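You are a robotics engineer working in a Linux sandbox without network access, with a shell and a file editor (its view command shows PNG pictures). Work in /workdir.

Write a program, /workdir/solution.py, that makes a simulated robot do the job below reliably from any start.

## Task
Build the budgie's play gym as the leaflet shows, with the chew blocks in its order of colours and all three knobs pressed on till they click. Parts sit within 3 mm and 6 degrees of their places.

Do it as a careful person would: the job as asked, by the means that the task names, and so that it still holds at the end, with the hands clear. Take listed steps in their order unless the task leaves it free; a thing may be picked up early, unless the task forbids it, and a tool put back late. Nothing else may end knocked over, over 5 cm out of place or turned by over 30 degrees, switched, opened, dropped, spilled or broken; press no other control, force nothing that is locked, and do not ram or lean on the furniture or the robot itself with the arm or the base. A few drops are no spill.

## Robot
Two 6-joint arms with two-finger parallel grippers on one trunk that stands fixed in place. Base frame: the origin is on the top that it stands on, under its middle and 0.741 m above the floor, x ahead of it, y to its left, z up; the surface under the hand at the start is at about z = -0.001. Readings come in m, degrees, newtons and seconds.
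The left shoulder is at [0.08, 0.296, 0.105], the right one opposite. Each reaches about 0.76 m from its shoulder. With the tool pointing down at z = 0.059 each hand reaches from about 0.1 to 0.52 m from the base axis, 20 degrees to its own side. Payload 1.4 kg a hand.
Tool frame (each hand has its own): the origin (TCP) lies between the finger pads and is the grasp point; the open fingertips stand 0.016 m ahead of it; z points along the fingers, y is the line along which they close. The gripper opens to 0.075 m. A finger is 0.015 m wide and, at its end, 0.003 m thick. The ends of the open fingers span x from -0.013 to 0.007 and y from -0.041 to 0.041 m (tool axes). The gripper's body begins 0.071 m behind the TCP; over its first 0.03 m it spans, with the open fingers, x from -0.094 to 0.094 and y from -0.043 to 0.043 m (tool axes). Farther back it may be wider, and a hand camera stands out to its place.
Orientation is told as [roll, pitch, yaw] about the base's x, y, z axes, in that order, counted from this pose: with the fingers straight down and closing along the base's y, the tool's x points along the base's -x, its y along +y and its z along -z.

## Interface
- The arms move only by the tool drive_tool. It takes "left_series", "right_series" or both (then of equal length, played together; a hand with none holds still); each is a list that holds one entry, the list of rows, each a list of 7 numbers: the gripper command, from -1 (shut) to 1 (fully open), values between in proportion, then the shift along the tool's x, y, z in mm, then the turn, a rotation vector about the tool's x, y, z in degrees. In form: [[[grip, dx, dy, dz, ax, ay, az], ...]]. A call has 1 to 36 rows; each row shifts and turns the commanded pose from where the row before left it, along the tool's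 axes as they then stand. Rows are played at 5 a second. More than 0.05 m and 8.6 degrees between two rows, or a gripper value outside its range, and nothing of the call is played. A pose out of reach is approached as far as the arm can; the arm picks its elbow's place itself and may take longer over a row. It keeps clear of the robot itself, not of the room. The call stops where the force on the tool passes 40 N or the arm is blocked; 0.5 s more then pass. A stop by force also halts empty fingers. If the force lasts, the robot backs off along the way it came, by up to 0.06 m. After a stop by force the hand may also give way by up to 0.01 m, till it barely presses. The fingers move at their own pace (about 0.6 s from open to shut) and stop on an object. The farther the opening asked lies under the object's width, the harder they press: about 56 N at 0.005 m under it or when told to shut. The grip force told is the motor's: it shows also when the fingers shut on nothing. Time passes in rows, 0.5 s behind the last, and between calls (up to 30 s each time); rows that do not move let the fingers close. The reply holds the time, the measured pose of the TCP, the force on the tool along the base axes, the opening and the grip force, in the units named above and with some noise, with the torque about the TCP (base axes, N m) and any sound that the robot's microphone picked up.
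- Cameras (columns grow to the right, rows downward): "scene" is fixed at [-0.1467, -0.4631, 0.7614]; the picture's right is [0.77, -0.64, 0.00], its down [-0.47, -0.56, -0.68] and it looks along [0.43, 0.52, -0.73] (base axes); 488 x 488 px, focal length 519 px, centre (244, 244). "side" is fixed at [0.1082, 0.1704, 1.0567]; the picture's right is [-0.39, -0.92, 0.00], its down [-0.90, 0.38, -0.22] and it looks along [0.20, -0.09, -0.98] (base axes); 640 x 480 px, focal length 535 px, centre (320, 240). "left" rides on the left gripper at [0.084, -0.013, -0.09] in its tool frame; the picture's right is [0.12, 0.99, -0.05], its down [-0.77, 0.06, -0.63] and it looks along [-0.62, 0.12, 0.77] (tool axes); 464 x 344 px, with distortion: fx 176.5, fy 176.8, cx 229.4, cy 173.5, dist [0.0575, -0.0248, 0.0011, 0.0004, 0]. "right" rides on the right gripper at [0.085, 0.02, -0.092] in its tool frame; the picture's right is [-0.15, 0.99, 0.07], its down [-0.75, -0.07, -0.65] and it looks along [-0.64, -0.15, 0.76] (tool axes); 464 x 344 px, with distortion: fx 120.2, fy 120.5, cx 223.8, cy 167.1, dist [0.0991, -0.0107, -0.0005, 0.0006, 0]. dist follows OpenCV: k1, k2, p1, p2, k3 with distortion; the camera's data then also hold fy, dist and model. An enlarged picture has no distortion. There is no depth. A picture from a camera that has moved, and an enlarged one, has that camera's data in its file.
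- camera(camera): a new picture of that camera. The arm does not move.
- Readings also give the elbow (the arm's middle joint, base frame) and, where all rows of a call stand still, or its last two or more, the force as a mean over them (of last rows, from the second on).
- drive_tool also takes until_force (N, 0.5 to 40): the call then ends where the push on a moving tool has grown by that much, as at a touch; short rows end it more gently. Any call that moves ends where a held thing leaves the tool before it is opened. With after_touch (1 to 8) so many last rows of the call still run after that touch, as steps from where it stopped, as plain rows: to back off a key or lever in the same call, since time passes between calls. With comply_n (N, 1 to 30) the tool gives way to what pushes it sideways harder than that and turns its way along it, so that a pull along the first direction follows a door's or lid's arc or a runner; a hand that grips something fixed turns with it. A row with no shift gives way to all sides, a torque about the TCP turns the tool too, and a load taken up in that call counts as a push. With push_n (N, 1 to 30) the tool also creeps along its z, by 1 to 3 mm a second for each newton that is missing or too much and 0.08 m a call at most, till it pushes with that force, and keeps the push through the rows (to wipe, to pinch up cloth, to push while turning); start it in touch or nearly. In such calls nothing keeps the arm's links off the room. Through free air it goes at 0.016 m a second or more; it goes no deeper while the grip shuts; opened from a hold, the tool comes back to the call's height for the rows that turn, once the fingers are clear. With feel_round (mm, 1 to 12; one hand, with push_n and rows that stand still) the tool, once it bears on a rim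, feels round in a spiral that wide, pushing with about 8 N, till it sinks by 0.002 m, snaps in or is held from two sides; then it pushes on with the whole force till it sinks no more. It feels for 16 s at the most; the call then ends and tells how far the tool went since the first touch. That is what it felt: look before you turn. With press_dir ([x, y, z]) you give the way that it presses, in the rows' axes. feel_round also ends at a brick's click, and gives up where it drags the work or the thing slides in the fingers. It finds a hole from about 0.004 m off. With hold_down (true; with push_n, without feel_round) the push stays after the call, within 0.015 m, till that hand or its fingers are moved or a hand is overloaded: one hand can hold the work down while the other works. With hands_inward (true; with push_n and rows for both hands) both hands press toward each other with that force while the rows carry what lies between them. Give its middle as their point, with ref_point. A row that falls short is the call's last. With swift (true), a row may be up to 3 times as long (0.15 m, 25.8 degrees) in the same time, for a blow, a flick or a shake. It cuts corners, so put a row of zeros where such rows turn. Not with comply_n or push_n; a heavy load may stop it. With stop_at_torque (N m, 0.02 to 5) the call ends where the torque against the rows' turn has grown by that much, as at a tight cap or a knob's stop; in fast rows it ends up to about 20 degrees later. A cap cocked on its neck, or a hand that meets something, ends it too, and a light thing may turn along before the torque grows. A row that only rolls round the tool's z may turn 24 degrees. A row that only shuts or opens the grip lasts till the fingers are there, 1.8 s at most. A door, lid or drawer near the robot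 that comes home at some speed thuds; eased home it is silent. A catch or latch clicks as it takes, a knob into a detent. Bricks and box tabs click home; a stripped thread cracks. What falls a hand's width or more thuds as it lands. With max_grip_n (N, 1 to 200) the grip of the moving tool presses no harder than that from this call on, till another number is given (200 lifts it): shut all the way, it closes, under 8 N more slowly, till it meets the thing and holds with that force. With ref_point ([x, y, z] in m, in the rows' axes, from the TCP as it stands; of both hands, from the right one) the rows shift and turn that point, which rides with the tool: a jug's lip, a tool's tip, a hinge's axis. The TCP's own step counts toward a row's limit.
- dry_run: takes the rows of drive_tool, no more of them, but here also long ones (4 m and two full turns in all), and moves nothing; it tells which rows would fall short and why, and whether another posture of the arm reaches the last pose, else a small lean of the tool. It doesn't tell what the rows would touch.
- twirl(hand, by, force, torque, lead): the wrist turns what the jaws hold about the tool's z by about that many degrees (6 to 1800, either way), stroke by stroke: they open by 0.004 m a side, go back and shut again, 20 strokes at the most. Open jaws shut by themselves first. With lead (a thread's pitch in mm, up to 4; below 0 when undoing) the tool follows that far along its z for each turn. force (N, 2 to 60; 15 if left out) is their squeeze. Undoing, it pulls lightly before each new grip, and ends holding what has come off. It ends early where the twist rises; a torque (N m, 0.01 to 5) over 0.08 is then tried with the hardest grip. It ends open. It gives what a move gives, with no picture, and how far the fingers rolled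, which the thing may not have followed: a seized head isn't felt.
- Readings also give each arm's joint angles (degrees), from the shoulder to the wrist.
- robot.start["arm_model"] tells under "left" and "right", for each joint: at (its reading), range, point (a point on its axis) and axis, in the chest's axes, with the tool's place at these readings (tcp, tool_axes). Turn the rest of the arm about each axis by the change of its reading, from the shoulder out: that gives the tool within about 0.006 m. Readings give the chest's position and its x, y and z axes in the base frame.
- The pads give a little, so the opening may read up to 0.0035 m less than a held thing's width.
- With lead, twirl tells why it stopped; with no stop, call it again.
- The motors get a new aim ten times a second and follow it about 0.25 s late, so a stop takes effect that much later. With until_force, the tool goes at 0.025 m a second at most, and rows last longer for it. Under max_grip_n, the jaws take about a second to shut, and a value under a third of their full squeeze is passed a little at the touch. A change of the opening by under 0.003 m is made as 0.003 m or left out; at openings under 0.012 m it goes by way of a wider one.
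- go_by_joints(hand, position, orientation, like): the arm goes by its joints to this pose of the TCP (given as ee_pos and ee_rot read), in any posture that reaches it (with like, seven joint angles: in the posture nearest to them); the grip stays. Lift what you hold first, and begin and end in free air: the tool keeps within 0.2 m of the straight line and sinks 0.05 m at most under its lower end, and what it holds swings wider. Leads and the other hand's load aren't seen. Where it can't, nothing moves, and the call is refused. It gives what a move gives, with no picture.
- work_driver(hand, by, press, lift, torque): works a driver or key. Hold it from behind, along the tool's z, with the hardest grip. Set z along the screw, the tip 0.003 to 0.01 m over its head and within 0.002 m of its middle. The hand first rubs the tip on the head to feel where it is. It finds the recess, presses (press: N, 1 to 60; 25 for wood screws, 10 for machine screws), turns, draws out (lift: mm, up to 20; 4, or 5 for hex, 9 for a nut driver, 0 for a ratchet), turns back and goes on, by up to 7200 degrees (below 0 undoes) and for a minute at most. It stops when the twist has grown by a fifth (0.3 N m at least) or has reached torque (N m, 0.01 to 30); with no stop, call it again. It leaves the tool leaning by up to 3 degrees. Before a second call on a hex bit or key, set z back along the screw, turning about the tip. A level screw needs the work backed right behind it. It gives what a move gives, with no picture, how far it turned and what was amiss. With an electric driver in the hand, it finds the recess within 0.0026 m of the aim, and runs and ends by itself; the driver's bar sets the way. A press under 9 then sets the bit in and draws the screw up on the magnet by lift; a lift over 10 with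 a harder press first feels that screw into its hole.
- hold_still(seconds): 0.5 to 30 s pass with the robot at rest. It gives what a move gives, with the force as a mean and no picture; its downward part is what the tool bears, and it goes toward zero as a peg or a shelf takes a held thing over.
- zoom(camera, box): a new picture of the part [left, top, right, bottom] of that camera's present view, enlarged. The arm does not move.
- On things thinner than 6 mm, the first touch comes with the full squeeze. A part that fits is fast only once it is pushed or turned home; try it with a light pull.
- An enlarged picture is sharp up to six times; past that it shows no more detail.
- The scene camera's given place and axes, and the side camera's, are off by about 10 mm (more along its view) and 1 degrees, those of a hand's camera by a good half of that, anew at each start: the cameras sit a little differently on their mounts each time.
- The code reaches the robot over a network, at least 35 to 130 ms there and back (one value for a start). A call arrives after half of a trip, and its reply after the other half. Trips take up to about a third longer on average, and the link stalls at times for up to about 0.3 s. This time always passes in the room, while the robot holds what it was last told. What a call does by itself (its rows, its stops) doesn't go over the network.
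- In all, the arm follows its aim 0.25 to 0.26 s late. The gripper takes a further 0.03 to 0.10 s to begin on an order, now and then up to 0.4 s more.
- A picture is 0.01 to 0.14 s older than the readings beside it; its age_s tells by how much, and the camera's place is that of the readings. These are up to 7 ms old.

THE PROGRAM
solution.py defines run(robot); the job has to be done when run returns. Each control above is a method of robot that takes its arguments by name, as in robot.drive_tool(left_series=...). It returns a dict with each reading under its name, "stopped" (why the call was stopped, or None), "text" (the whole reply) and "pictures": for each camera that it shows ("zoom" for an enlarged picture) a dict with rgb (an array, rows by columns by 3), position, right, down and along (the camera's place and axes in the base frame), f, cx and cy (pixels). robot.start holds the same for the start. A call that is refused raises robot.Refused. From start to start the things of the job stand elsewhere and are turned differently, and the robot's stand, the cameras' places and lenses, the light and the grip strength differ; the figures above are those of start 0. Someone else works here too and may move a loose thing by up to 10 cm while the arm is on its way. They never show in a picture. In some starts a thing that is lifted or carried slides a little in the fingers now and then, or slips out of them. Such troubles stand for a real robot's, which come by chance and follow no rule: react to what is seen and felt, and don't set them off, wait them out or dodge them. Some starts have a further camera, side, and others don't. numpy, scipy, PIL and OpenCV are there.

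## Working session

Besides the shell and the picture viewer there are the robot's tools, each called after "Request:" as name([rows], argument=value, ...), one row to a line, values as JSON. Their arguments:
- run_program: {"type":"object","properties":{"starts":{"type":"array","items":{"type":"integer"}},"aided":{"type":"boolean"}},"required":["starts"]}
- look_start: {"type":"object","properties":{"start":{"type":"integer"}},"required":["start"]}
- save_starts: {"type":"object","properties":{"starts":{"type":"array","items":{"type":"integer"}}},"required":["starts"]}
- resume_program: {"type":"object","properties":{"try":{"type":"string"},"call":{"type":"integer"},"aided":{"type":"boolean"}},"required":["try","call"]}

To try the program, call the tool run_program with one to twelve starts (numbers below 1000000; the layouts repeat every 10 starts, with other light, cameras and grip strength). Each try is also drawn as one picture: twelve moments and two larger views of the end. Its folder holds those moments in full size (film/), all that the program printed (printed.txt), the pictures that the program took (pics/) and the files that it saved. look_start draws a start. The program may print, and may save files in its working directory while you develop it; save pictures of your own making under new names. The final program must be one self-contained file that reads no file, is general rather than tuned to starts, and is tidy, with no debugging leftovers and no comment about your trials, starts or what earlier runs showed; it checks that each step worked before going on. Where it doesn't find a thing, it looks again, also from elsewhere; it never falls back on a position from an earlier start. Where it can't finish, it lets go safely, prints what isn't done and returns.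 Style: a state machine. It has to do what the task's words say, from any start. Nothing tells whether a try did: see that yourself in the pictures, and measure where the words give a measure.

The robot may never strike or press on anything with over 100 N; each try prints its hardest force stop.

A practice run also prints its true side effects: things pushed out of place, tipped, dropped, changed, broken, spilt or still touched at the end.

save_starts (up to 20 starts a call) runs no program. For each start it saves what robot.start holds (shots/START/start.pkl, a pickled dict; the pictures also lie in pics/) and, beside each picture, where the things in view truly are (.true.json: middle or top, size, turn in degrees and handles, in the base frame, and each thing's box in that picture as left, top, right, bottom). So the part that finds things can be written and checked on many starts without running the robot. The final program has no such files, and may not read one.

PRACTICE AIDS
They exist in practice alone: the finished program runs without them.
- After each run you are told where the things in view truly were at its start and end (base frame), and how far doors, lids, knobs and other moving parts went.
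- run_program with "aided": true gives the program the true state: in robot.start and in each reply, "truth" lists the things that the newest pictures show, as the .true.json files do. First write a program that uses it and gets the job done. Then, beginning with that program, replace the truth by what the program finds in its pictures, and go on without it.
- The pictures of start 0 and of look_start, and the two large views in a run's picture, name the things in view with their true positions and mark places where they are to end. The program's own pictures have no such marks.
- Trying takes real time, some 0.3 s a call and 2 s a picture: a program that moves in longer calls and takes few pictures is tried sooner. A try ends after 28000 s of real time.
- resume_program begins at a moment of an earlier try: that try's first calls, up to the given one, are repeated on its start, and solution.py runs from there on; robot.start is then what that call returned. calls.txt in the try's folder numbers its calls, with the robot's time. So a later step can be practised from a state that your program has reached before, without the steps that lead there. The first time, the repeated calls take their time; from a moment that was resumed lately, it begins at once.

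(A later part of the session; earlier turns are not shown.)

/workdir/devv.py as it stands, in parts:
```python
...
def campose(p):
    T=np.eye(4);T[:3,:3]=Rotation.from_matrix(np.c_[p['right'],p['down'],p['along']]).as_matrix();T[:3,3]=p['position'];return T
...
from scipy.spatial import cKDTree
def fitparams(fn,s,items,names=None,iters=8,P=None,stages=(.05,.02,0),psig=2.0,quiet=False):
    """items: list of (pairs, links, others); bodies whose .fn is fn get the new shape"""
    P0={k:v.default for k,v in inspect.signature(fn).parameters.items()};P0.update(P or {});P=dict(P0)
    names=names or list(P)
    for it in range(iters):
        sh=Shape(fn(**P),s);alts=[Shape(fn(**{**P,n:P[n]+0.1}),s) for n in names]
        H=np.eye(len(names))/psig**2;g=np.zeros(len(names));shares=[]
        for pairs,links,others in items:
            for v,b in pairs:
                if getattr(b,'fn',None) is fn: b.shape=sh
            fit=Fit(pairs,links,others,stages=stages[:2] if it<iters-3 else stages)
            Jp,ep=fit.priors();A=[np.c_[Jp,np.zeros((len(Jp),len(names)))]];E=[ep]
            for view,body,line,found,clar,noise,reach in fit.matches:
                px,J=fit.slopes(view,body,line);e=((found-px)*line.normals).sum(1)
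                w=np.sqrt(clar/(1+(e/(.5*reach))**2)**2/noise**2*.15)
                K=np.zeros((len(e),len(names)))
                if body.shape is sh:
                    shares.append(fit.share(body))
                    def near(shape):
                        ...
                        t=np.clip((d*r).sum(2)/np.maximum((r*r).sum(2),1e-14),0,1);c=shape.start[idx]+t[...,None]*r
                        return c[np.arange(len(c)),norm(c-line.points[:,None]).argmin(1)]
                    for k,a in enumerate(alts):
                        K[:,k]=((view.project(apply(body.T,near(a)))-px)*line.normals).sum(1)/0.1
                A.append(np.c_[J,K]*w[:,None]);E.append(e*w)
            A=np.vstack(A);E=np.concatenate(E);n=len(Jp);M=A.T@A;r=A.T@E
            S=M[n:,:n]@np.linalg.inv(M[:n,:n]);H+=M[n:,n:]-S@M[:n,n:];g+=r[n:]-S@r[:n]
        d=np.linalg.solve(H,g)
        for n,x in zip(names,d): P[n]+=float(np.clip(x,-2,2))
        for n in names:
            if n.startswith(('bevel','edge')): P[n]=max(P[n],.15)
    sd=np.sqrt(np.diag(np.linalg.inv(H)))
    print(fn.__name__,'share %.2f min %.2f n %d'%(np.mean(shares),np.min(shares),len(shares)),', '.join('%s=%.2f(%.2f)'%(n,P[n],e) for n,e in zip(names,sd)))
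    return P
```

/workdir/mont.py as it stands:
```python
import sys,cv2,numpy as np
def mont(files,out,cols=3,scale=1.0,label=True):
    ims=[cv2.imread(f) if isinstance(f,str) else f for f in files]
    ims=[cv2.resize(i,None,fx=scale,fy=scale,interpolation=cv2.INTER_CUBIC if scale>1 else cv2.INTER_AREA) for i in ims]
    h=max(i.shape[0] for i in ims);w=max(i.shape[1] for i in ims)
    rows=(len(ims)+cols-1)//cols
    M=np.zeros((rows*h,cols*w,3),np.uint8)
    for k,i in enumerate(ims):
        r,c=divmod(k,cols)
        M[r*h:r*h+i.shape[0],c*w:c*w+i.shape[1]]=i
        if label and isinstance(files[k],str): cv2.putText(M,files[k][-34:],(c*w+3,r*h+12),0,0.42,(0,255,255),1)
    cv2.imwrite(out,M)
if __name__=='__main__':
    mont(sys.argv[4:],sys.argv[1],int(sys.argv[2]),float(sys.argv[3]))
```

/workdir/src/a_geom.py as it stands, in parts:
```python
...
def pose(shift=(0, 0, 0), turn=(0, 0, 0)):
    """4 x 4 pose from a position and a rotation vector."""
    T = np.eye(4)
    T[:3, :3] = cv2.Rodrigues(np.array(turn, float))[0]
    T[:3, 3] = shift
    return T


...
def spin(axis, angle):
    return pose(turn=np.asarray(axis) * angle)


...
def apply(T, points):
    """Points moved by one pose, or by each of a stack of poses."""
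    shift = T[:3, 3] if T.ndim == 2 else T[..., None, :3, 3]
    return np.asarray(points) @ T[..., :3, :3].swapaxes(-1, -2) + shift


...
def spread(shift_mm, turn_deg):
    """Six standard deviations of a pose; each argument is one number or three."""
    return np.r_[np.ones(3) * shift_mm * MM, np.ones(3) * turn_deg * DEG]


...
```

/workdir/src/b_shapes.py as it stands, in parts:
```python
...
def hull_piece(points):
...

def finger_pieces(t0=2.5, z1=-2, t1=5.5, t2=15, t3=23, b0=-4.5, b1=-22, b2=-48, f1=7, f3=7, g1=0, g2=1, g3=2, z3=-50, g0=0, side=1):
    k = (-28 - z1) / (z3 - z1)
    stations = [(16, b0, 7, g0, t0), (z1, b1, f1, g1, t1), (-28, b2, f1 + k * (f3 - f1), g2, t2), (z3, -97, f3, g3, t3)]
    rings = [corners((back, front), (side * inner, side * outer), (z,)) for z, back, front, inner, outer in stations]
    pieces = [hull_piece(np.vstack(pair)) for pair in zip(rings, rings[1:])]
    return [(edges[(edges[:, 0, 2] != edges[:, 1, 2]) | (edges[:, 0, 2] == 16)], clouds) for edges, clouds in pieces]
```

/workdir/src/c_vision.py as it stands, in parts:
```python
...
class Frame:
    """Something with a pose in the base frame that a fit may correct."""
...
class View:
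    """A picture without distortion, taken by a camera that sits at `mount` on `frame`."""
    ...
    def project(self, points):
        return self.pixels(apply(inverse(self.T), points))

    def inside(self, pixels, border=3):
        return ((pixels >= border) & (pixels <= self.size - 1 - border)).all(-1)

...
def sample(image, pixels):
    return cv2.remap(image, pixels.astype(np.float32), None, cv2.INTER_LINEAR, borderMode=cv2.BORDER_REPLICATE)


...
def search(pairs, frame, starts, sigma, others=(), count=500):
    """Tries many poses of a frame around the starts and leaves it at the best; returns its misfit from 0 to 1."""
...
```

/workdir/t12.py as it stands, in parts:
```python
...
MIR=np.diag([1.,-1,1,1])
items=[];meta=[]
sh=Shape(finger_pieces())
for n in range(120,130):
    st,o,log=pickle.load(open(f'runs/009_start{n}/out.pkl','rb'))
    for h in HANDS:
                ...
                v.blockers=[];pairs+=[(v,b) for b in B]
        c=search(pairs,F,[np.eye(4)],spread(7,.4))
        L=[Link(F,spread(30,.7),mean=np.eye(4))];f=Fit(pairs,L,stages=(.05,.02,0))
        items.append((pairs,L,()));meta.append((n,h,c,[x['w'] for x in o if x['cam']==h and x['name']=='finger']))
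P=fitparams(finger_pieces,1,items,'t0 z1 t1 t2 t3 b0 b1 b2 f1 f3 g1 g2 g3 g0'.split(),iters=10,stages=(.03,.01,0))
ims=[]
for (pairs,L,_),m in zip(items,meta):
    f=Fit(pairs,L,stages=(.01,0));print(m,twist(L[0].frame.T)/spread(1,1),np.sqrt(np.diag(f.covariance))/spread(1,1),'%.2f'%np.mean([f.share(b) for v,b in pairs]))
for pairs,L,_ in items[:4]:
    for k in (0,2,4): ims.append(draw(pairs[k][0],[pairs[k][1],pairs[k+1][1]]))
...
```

View /workdir/v/a.png

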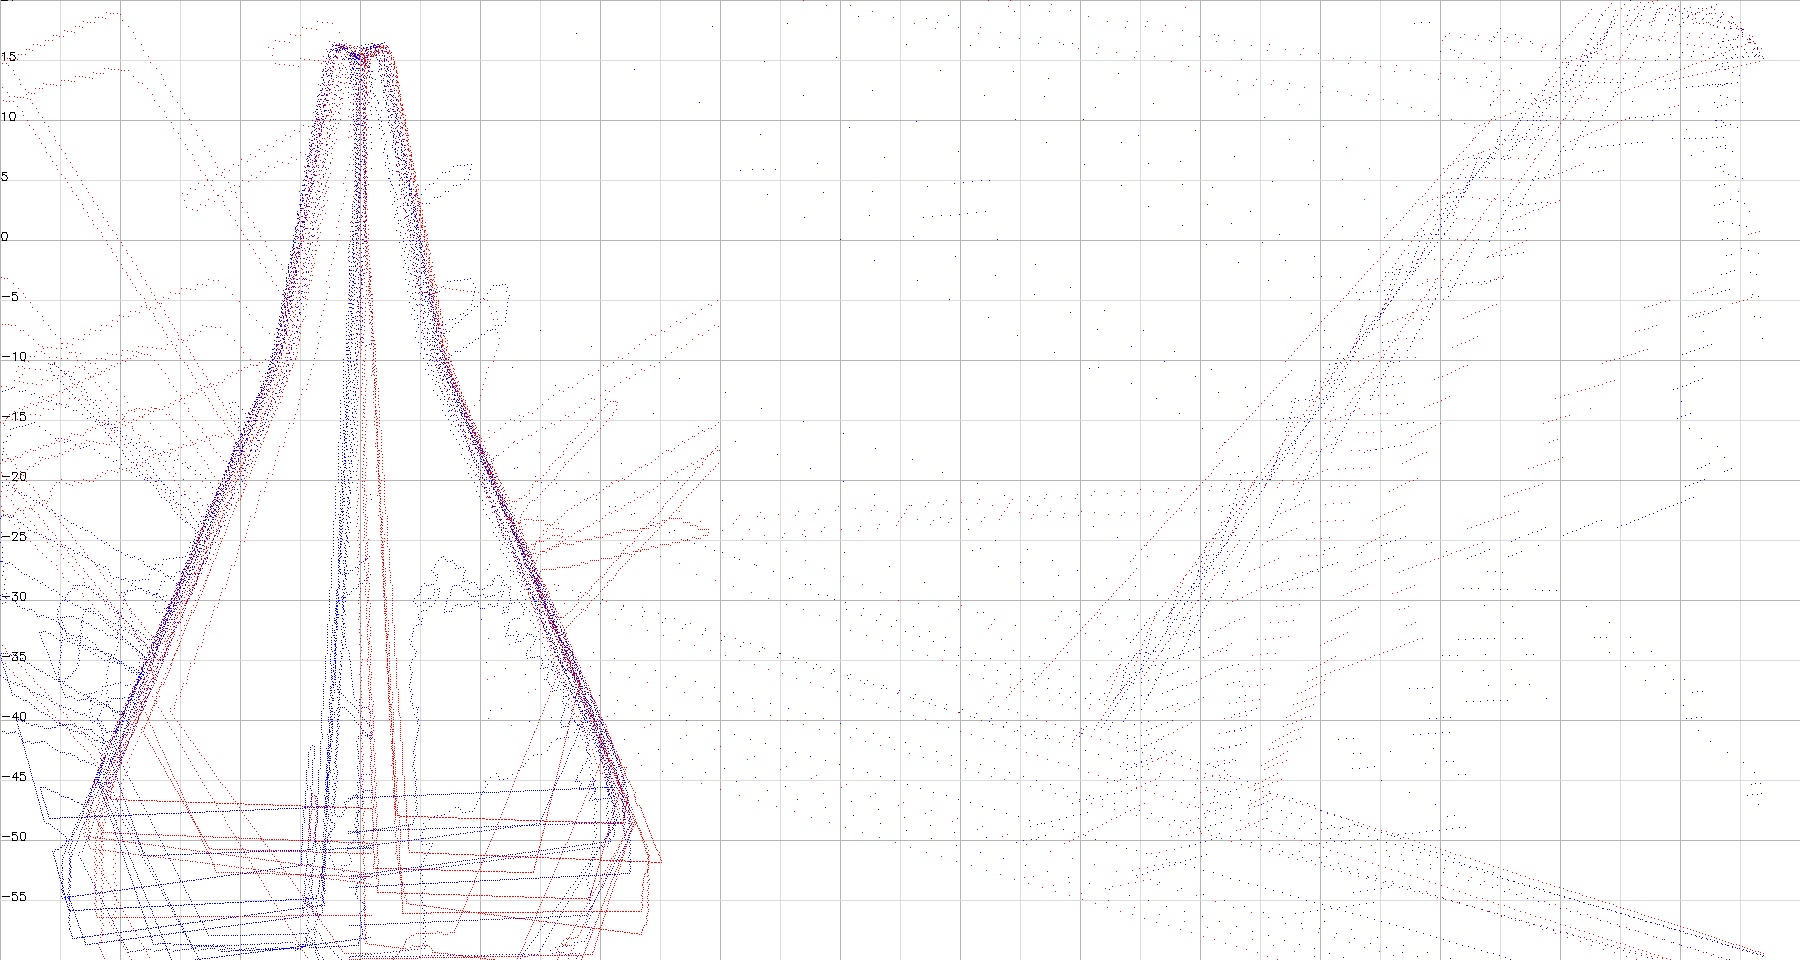

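```bash
cd /workdir && python - <<'E'
s=open('src/b_shapes.py').read()
s=s[:s.index('def finger_pieces')]+'''def finger_pieces(t0=2.4, z1=-9, t1=6.6, t2=14.5, t3=22.5, b0=-4.5, b1=-29, b2=-48, f1=7, f3=7, g1=.6, g2=1.6, g3=2.8, z3=-48, g0=0, h0=-.5, h1=0, h2=0, h3=0, side=1):
    k = (-28 - z1) / (z3 - z1)
    stations = [(16, b0, 7, g0, h0, t0), (z1, b1, f1, g1, h1, t1), (-28, b2, f1 + k * (f3 - f1), g2, h2, t2), (z3, -97, f3, g3, h3, t3)]
    rings = [np.array([(back, inner2, z), (front, inner, z), (back, outer, z), (front, outer, z)]) * [1, side, 1] for z, back, front, inner, inner2, outer in stations]
    pieces = [hull_piece(np.vstack(pair)) for pair in zip(rings, rings[1:])]
    return [(edges[((edges[:, 0, 2] != edges[:, 1, 2]) | (edges[:, 0, 2] == 16)) & ((edges[:, 2] * edges[:, 3]).sum(1) < 0.75) & (edges[:, :2, 0].min(1) > -50)], clouds) for edges, clouds in pieces]
'''
open('src/b_shapes.py','w').write(s)
s=open('t12.py').read()
s=s.replace("c=search(pairs,F,[np.eye(4)],spread(7,.4))","c=search(pairs,F,[np.eye(4)],spread(6,.01))").replace("spread(30,.7)","spread(30,.05)")
s=s.replace("P=fitparams(finger_pieces,1,items,'t0 z1 t1 t2 t3 b0 b1 b2 f1 f3 g1 g2 g3 g0'.split(),iters=10,stages=(.03,.01,0))","""N='t0 z1 t1 t2 t3 f1 f3 g1 g2 g3 g0 h0 h1 h2'.split()
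P=fitparams(finger_pieces,1,items,N,iters=6,stages=(.03,.01,0))
for it in items: it[1][0].sigma=spread(30,.3)
P=fitparams(finger_pieces,1,items,N+['b0','b1','b2'],iters=8,stages=(.03,.01,0),P=P)""").replace("print(m,","print(m[:2],").replace("items[:4]","items[1:4]")
open('t12.py','w').write(s)
E
python t12.py
```

```text
finger_pieces share 0.85 min 0.31 n 120 t0=2.99(0.03), z1=-11.32(0.15), t1=7.75(0.04), t2=14.56(0.04), t3=22.73(0.05), f1=7.26(0.07), f3=7.81(0.06), g1=0.80(0.02), g2=1.81(0.02), g3=2.94(0.03), g0=-0.18(0.03), h0=-0.16(0.03), h1=0.79(0.02), h2=2.49(0.03)
finger_pieces share 0.72 min 0.22 n 120 t0=2.70(0.05), z1=-11.20(0.21), t1=7.71(0.06), t2=14.61(0.06), t3=23.00(0.08), f1=6.64(0.10), f3=6.28(0.10), g1=0.83(0.03), g2=1.74(0.04), g3=2.93(0.06), g0=-0.60(0.04), h0=-0.46(0.04), h1=0.84(0.04), h2=2.17(0.07), b0=-4.84(0.23), b1=-30.33(0.25), b2=-47.07(0.33)
(120, 'left') [-1.05 -2.25  9.78 -0.04  1.73  0.11] [0.12 0.05 0.17 0.07 0.11 0.09] 0.81
(120, 'right') [ 4.29  2.71 -3.46 -0.19 -0.63  0.54] [0.16 0.04 0.25 0.09 0.16 0.1 ] 0.62
(121, 'left') [ 1.86 -3.44  1.62 -0.91 -0.35 -0.  ] [0.12 0.03 0.23 0.11 0.17 0.09] 0.68
(121, 'right') [ 3.76  2.59 -5.71 -0.12  1.35 -0.35] [0.16 0.03 0.27 0.08 0.13 0.09] 0.70
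(122, 'left') [ 2.87 -0.68 -2.54  0.27  1.42  0.1 ] [0.13 0.04 0.22 0.08 0.12 0.08] 0.77
(122, 'right') [ 3.12 -1.05 -6.84  0.53  1.39 -0.71] [0.13 0.03 0.23 0.08 0.15 0.07] 0.71
(123, 'left') [ 4.63  0.63  2.23  0.02  2.16 -0.01] [0.13 0.04 0.19 0.07 0.11 0.07] 0.79
(123, 'right') [ 5.01 -3.66  0.92  0.51  1.92 -0.24] [0.14 0.03 0.23 0.06 0.13 0.09] 0.75
(124, 'left') [ 7.77  7.61 -3.87 -0.52 -0.5   0.35] [0.15 0.03 0.29 0.11 0.17 0.09] 0.65
(124, 'right') [ 4.15 -1.87  5.69  0.32  1.82 -0.31] [0.14 0.03 0.2  0.06 0.1  0.08] 0.76
(125, 'left') [ 8.64 -2.55  0.53  0.53  1.22 -0.25] [0.16 0.04 0.24 0.09 0.15 0.08] 0.71
(125, 'right') [ 0.18 -2.73 -0.97  0.23  2.07  0.15] [0.14 0.03 0.24 0.07 0.13 0.08] 0.74
(126, 'left') [-0.55 -3.16 -4.87  0.42  1.65  0.21] [0.11 0.04 0.21 0.09 0.13 0.08] 0.80
(126, 'right') [ 0.63 -2.9   0.65  0.72  1.74 -0.2 ] [0.15 0.03 0.24 0.06 0.12 0.08] 0.72
(127, 'left') [ 2.51 -5.24  3.27 -0.9  -0.11 -0.02] [0.13 0.04 0.23 0.1  0.16 0.1 ] 0.74
(127, 'right') [-8.52  2.13  6.49 -0.41 -1.24  0.03] [0.11 0.04 0.18 0.07 0.1  0.09] 0.63
(128, 'left') [ 0.5   0.74 -4.19  0.3   1.73 -0.38] [0.12 0.04 0.21 0.09 0.13 0.08] 0.79
(128, 'right') [-4.96 -3.3   8.77  0.68  1.71 -0.16] [0.12 0.03 0.2  0.06 0.09 0.09] 0.68
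(129, 'left') [-1.24 -6.33  6.55 -1.34 -0.17 -0.14] [0.13 0.06 0.2  0.11 0.15 0.11] 0.56
(129, 'right') [ 6.01 -3.34  2.34 -0.36 -0.48  0.51] [0.12 0.03 0.22 0.09 0.17 0.08] 0.64
```

View /workdir/v/a.png

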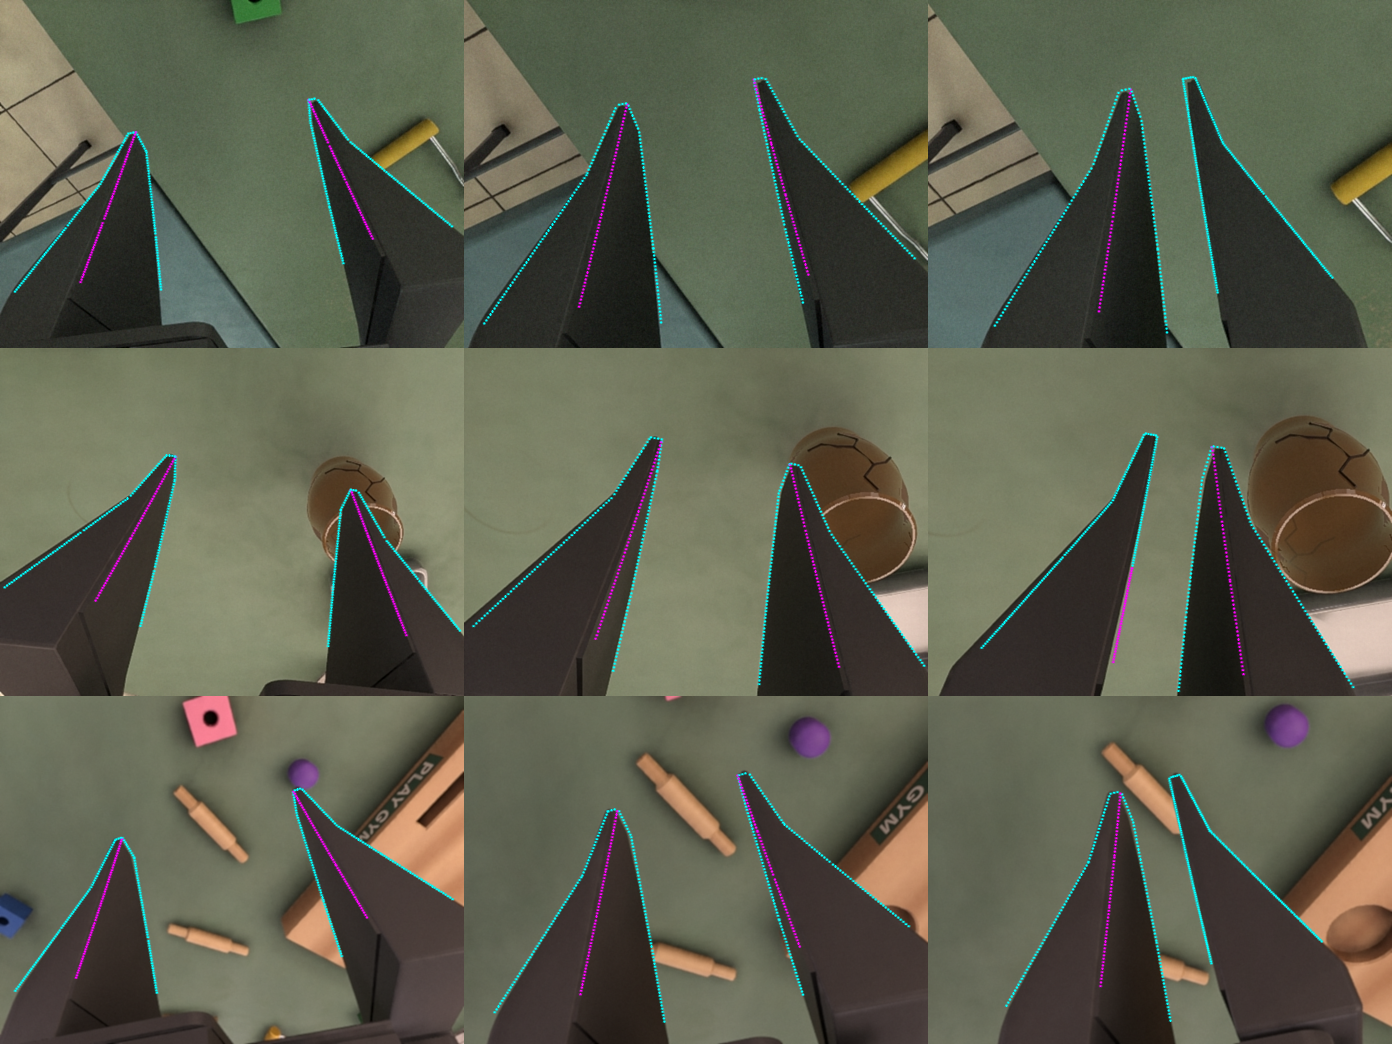

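```bash
cd /workdir && sed -i 's/P\[n\]+=float(np.clip(x,-2,2))/P[n]+=float(np.clip(x,-2,2))*damp/; s/psig=2.0,quiet=False/psig=2.0,damp=1/; s/stages=stages\[:2\] if it<iters-3 else stages/stages=stages[:-1] if it<iters-3 else stages/' devv.py && python - <<'E'
s=open('t12.py').read()
s=s.replace("t3 f1 f3 g1","t3 g1").replace("iters=6,stages=(.03,.01,0)","iters=4,stages=(.06,.03,.015,.005,0),damp=.5").replace("iters=8,stages=(.03,.01,0),P=P","iters=8,stages=(.06,.03,.015,.005,0),P=P,damp=.5").replace("spread(30,.3)","spread(30,.5)").replace("stages=(.01,0))","stages=(.06,.03,.015,.005,0))")
open('t12.py','w').write(s)
E
python t12.py
```

```text
finger_pieces share 0.75 min 0.19 n 120 t0=2.62(0.04), z1=-10.14(0.15), t1=7.17(0.05), t2=14.58(0.03), t3=22.85(0.04), g1=0.67(0.02), g2=1.75(0.02), g3=2.93(0.03), g0=-0.06(0.03), h0=-0.29(0.03), h1=0.43(0.03), h2=0.21(0.18)
finger_pieces share 0.62 min 0.19 n 120 t0=2.18(0.06), z1=-11.96(0.23), t1=7.92(0.07), t2=14.97(0.07), t3=23.82(0.09), g1=1.04(0.04), g2=2.35(0.05), g3=3.72(0.07), g0=-0.56(0.05), h0=-0.48(0.06), h1=1.08(0.05), h2=1.89(0.08), b0=-5.60(0.25), b1=-29.92(0.26), b2=-43.87(0.30)
(120, 'left') [ 0.11 -2.95  6.72  1.47  1.28  0.71] [0.16 0.07 0.23 0.1  0.16 0.1 ] 0.68
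(120, 'right') [ 3.17  3.14 -4.13  0.11 -3.54  0.85] [0.16 0.04 0.25 0.1  0.13 0.1 ] 0.62
(121, 'left') [ 1.86 -3.03  1.8  -1.53 -2.14  0.15] [0.15 0.04 0.32 0.1  0.21 0.11] 0.62
(121, 'right') [ 4.26  2.72 -7.06  0.79  1.12 -0.56] [0.21 0.04 0.33 0.09 0.2  0.14] 0.57
(122, 'left') [ 3.55 -0.72 -4.47  1.38  1.11  0.23] [0.15 0.04 0.26 0.09 0.16 0.1 ] 0.71
(122, 'right') [ 2.73 -0.28 -7.93 -0.36 -3.69  0.22] [0.15 0.04 0.25 0.11 0.16 0.1 ] 0.63
(123, 'left') [5.32 0.43 0.53 1.38 2.1  0.24] [0.18 0.05 0.28 0.1  0.17 0.1 ] 0.68
(123, 'right') [ 3.65 -2.7   0.09 -0.44 -3.35  0.57] [0.14 0.04 0.25 0.1  0.16 0.1 ] 0.59
(124, 'left') [ 8.14  7.7  -4.68 -0.4  -2.3   0.44] [0.15 0.03 0.29 0.1  0.18 0.09] 0.65
(124, 'right') [ 1.17 -0.93  4.82 -0.21 -4.1   0.59] [0.19 0.05 0.22 0.09 0.13 0.1 ] 0.57
(125, 'left') [ 6.86 -1.71  3.37 -1.23 -2.14 -0.4 ] [0.19 0.05 0.29 0.1  0.17 0.13] 0.59
(125, 'right') [-2.09 -1.94 -1.93 -0.31 -3.57  0.98] [0.16 0.04 0.25 0.09 0.12 0.09] 0.60
(126, 'left') [-0.2  -2.87 -5.26 -1.75 -2.18  0.45] [0.14 0.03 0.3  0.11 0.19 0.11] 0.66
(126, 'right') [-1.82 -2.05 -0.42  0.21 -3.93  0.68] [0.16 0.05 0.22 0.09 0.13 0.1 ] 0.57
(127, 'left') [-0.13 -4.09  7.37 -2.3  -1.48 -1.46] [0.15 0.05 0.21 0.1  0.18 0.12] 0.59
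(127, 'right') [-9.82  2.4   5.2  -0.2  -4.22  0.46] [0.14 0.04 0.19 0.09 0.1  0.1 ] 0.57
(128, 'left') [ 0.4   1.22 -4.07 -1.58 -1.95 -0.05] [0.13 0.04 0.26 0.09 0.17 0.1 ] 0.73
(128, 'right') [-8.67 -2.51  6.92  0.13 -4.84  0.68] [0.14 0.05 0.19 0.09 0.1  0.1 ] 0.51
(129, 'left') [-2.32 -5.78  8.01 -2.3  -1.94 -0.75] [0.14 0.07 0.2  0.11 0.17 0.11] 0.58
(129, 'right') [ 6.02 -3.28  2.   -0.55 -2.41  0.4 ] [0.14 0.04 0.27 0.11 0.21 0.09] 0.64
```

```bash
cd /workdir && python - <<'E'
s=open('t12.py').read()
s=s.replace("items=[];meta=[]","""items=[];meta=[]
adj0=adjoint
def adjoint(T):
    A=adj0(T);A[:,3:]*=np.sign(np.linalg.det(T));return A""")
open('t12.py','w').write(s)
E
python t12.py
```

```text
finger_pieces share 0.77 min 0.21 n 120 t0=2.68(0.03), z1=-10.25(0.15), t1=7.26(0.05), t2=14.62(0.03), t3=22.89(0.04), g1=0.69(0.02), g2=1.78(0.02), g3=2.95(0.02), g0=-0.08(0.03), h0=-0.24(0.02), h1=0.42(0.03), h2=0.13(0.21)
finger_pieces share 0.87 min 0.68 n 120 t0=2.96(0.03), z1=-10.85(0.15), t1=7.71(0.04), t2=14.84(0.04), t3=23.17(0.06), g1=0.78(0.02), g2=1.95(0.02), g3=3.14(0.03), g0=-0.17(0.03), h0=-0.07(0.03), h1=0.69(0.03), h2=1.90(0.04), b0=-5.04(0.17), b1=-28.62(0.22), b2=-44.99(0.27)
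(120, 'left') [-1.06 -1.91  9.53 -0.58  0.37  0.44] [0.08 0.04 0.13 0.05 0.11 0.06] 0.93
(120, 'right') [ 5.12  2.56 -3.39  0.32  0.55  0.29] [0.09 0.03 0.14 0.04 0.12 0.06] 0.80
(121, 'left') [ 2.42 -3.64  1.02 -0.01  0.35 -0.27] [0.08 0.03 0.13 0.04 0.11 0.06] 0.92
(121, 'right') [ 3.82  2.84 -5.62 -0.56 -0.15 -0.21] [0.08 0.03 0.15 0.05 0.11 0.06] 0.82
(122, 'left') [ 3.12 -0.39 -2.64 -0.23  0.2   0.4 ] [0.07 0.03 0.14 0.04 0.11 0.06] 0.90
(122, 'right') [ 3.4  -0.82 -6.9   0.1  -0.24 -0.34] [0.08 0.03 0.14 0.04 0.12 0.06] 0.82
(123, 'left') [ 4.95  1.03  1.83 -0.6   0.7   0.53] [0.08 0.03 0.13 0.04 0.12 0.06] 0.91
(123, 'right') [ 5.19 -3.24  0.64  0.19  0.5   0.49] [0.08 0.03 0.14 0.04 0.11 0.06] 0.88
(124, 'left') [ 8.2   7.42 -3.89  0.26  0.15 -0.06] [0.08 0.04 0.15 0.05 0.13 0.07] 0.80
(124, 'right') [ 3.92 -1.46  5.44  0.01  0.19  0.22] [0.09 0.04 0.13 0.05 0.12 0.06] 0.90
(125, 'left') [ 8.96 -2.17  0.38 -0.02 -0.16  0.21] [0.08 0.03 0.14 0.04 0.12 0.06] 0.86
(125, 'right') [ 0.04 -2.4  -1.15 -0.18  0.32  0.64] [0.08 0.03 0.14 0.04 0.12 0.06] 0.89
(126, 'left') [-0.3  -2.98 -4.75 -0.23  0.48  0.23] [0.07 0.03 0.14 0.04 0.11 0.06] 0.93
(126, 'right') [ 0.41 -2.63  0.71  0.35  0.06  0.1 ] [0.09 0.03 0.14 0.05 0.12 0.06] 0.88
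(127, 'left') [ 2.83 -5.54  2.38 -0.2   0.21 -0.52] [0.09 0.03 0.14 0.05 0.12 0.06] 0.94
(127, 'right') [-7.27  1.91  7.11  0.08  0.25 -0.1 ] [0.08 0.03 0.13 0.04 0.12 0.06] 0.80
(128, 'left') [ 0.64  0.97 -3.88 -0.42  0.59 -0.42] [0.07 0.03 0.14 0.04 0.11 0.06] 0.90
(128, 'right') [-5.35 -2.99  8.32  0.4  -0.1   0.3 ] [0.08 0.04 0.13 0.05 0.11 0.06] 0.81
(129, 'left') [ 1.31 -7.29  2.07  0.27  0.02  0.91] [0.08 0.04 0.14 0.05 0.11 0.06] 0.88
(129, 'right') [ 6.48 -3.56  1.94  0.36  0.43  0.17] [0.08 0.03 0.14 0.05 0.12 0.07] 0.83
```

```bash
cd /workdir && cat > t14.py <<'E'
exec(open('devv.py').read())
ims=[]
for n in (124,):
    st,o,log=pickle.load(open(f'runs/009_start{n}/out.pkl','rb'))
    ims+=[cv2.resize(x['zoom']['rgb'][::-1,::-1,::-1],(464,348)) for x in o if x['name']!='finger']
mont(ims,'v/a.png',4)
E
python t14.py
```

```text
(no output)
```

View /workdir/v/a.png

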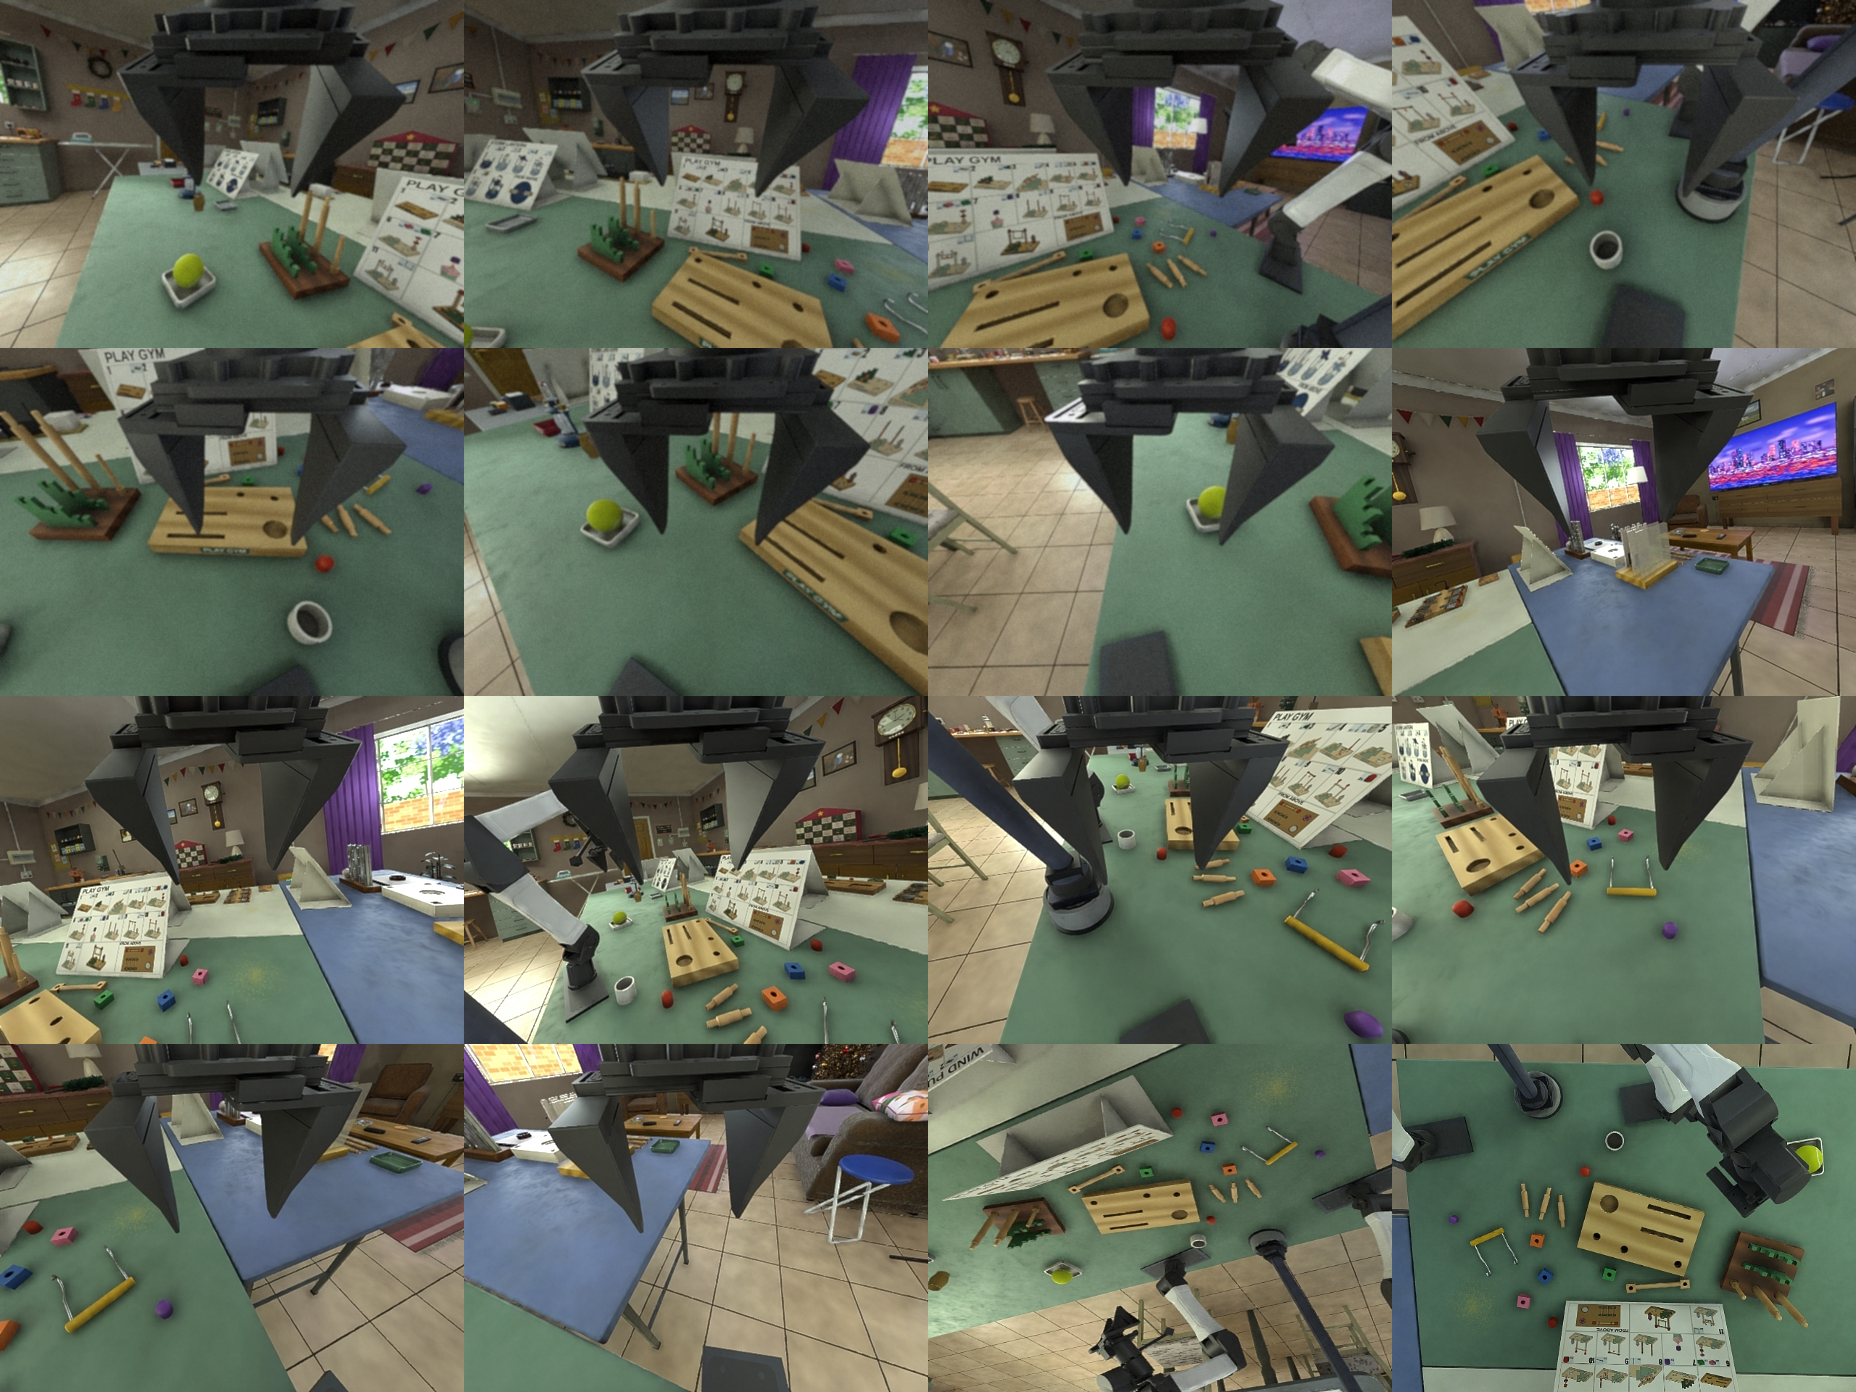

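```bash
cd /workdir && ls runs/003_start3/pics | head -50 | tr '\n' ' '; cat > t15.py <<'E'
exec(open('devv.py').read())
import json,glob
tiles={}
for f in sorted(glob.glob('runs/003_start3/pics/*zoom*.png')):
    im=cv2.imread(f)
    for g in glob.glob('runs/003_start3/l*_*.png'):
        t=cv2.imread(g)
        if t.shape==im.shape and np.abs(t.astype(int)-im).mean()<1:
            p=json.load(open(f[:-3]+'json'));p['rgb']=t[:,:,::-1].copy();tiles[g.split('/')[-1][:-4]]=p
print(tiles.keys(),[k for k in p])
V={k:View(p,Frame(campose(p))) for k,p in tiles.items()}
obs=[('l180_40',(-.5,1),(5,64)),('l180_130',(-.5,0),(132,1079-768)),('l320_130',(.5,0),(1459-1024,1011-768))]
def T(x): return pose([x[0],x[1],-.006],Z*x[2])@spin(Y,x[3])
def res(x):
    r=[V[k].project(apply(T(x),[0,-u*x[4],v*x[5]]))-np.array(p)/.8 for k,(u,v),p in obs]
    r+=[V['l320_40'].project(apply(T(x),[0,-.5*x[4],x[6]]))-np.array((1491-1024,2))/.8,V['l320_40'].project(apply(T(x),[0,x[7],x[5]]))-np.array((1300-1024,8))/.8]
    return np.concatenate(r)
r=least_squares(res,[.55,0,0,.4,.43,.3,.29,-.1]);x=r.x;print(x*1000,x[2:4]/DEG,r.cost)
u,v=np.meshgrid(np.arange(-225,225,1/3.5)*MM,np.arange(330,-10,-1/3.5)*MM)
P=apply(T(x),np.stack([0*u,-u,v],-1).reshape(-1,3));out=np.zeros(u.shape+(3,),np.uint8)
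for w in V.values():
    px=w.project(P).reshape(u.shape+(2,));m=w.inside(px);out[m]=sample(w.rgb,px)[m][:,::-1]
out=np.clip(out*1.5,0,255).astype(np.uint8)
for a in range(-220,221,20): cv2.putText(out,str(a),(int((a+225)*3.5),12),0,.4,(0,0,255));cv2.line(out,(int((a+225)*3.5),0),(int((a+225)*3.5),25),(0,0,255))
for a in range(0,330,20): cv2.putText(out,str(a),(0,int((330-a)*3.5)),0,.4,(0,0,255));cv2.line(out,(0,int((330-a)*3.5)),(25,int((330-a)*3.5)),(0,0,255))
cv2.imwrite('v/a.png',out)
E
python t15.py
```

```text
000_left.json 000_left.png 000_right.json 000_right.png 000_scene.json 000_scene.png 000_side.json 000_side.png 001_zoom.json 001_zoom.png 002_zoom.json 002_zoom.png 003_zoom.json 003_zoom.png 004_zoom.json 004_zoom.png 005_zoom.json 005_zoom.png 006_zoom.json 006_zoom.png 007_zoom.json 007_zoom.png 008_zoom.json 008_zoom.png 009_zoom.json 009_zoom.png 010_zoom.json 010_zoom.png 011_zoom.json 011_zoom.png 012_zoom.json 012_zoom.png 013_zoom.json 013_zoom.png 014_zoom.json 014_zoom.png 015_zoom.json 015_zoom.png 016_zoom.json 016_zoom.png 017_zoom.json 017_zoom.png 018_zoom.json 018_zoom.png 019_zoom.json 019_zoom.png 020_zoom.json 020_zoom.png 021_zoom.json 021_zoom.png dict_keys(['l180_40', 'l250_40', 'l320_40', 'l180_90', 'l250_90', 'l320_90', 'l180_130', 'l250_130', 'l320_130']) ['position', 'right', 'down', 'along', 'f', 'cx', 'cy', 'age_s', 'rgb']
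[ 525.28   -5.34 -249.78  538.44  446.67  317.71  315.03 -151.73] [-14.31  30.85] 8.430604228892486
```

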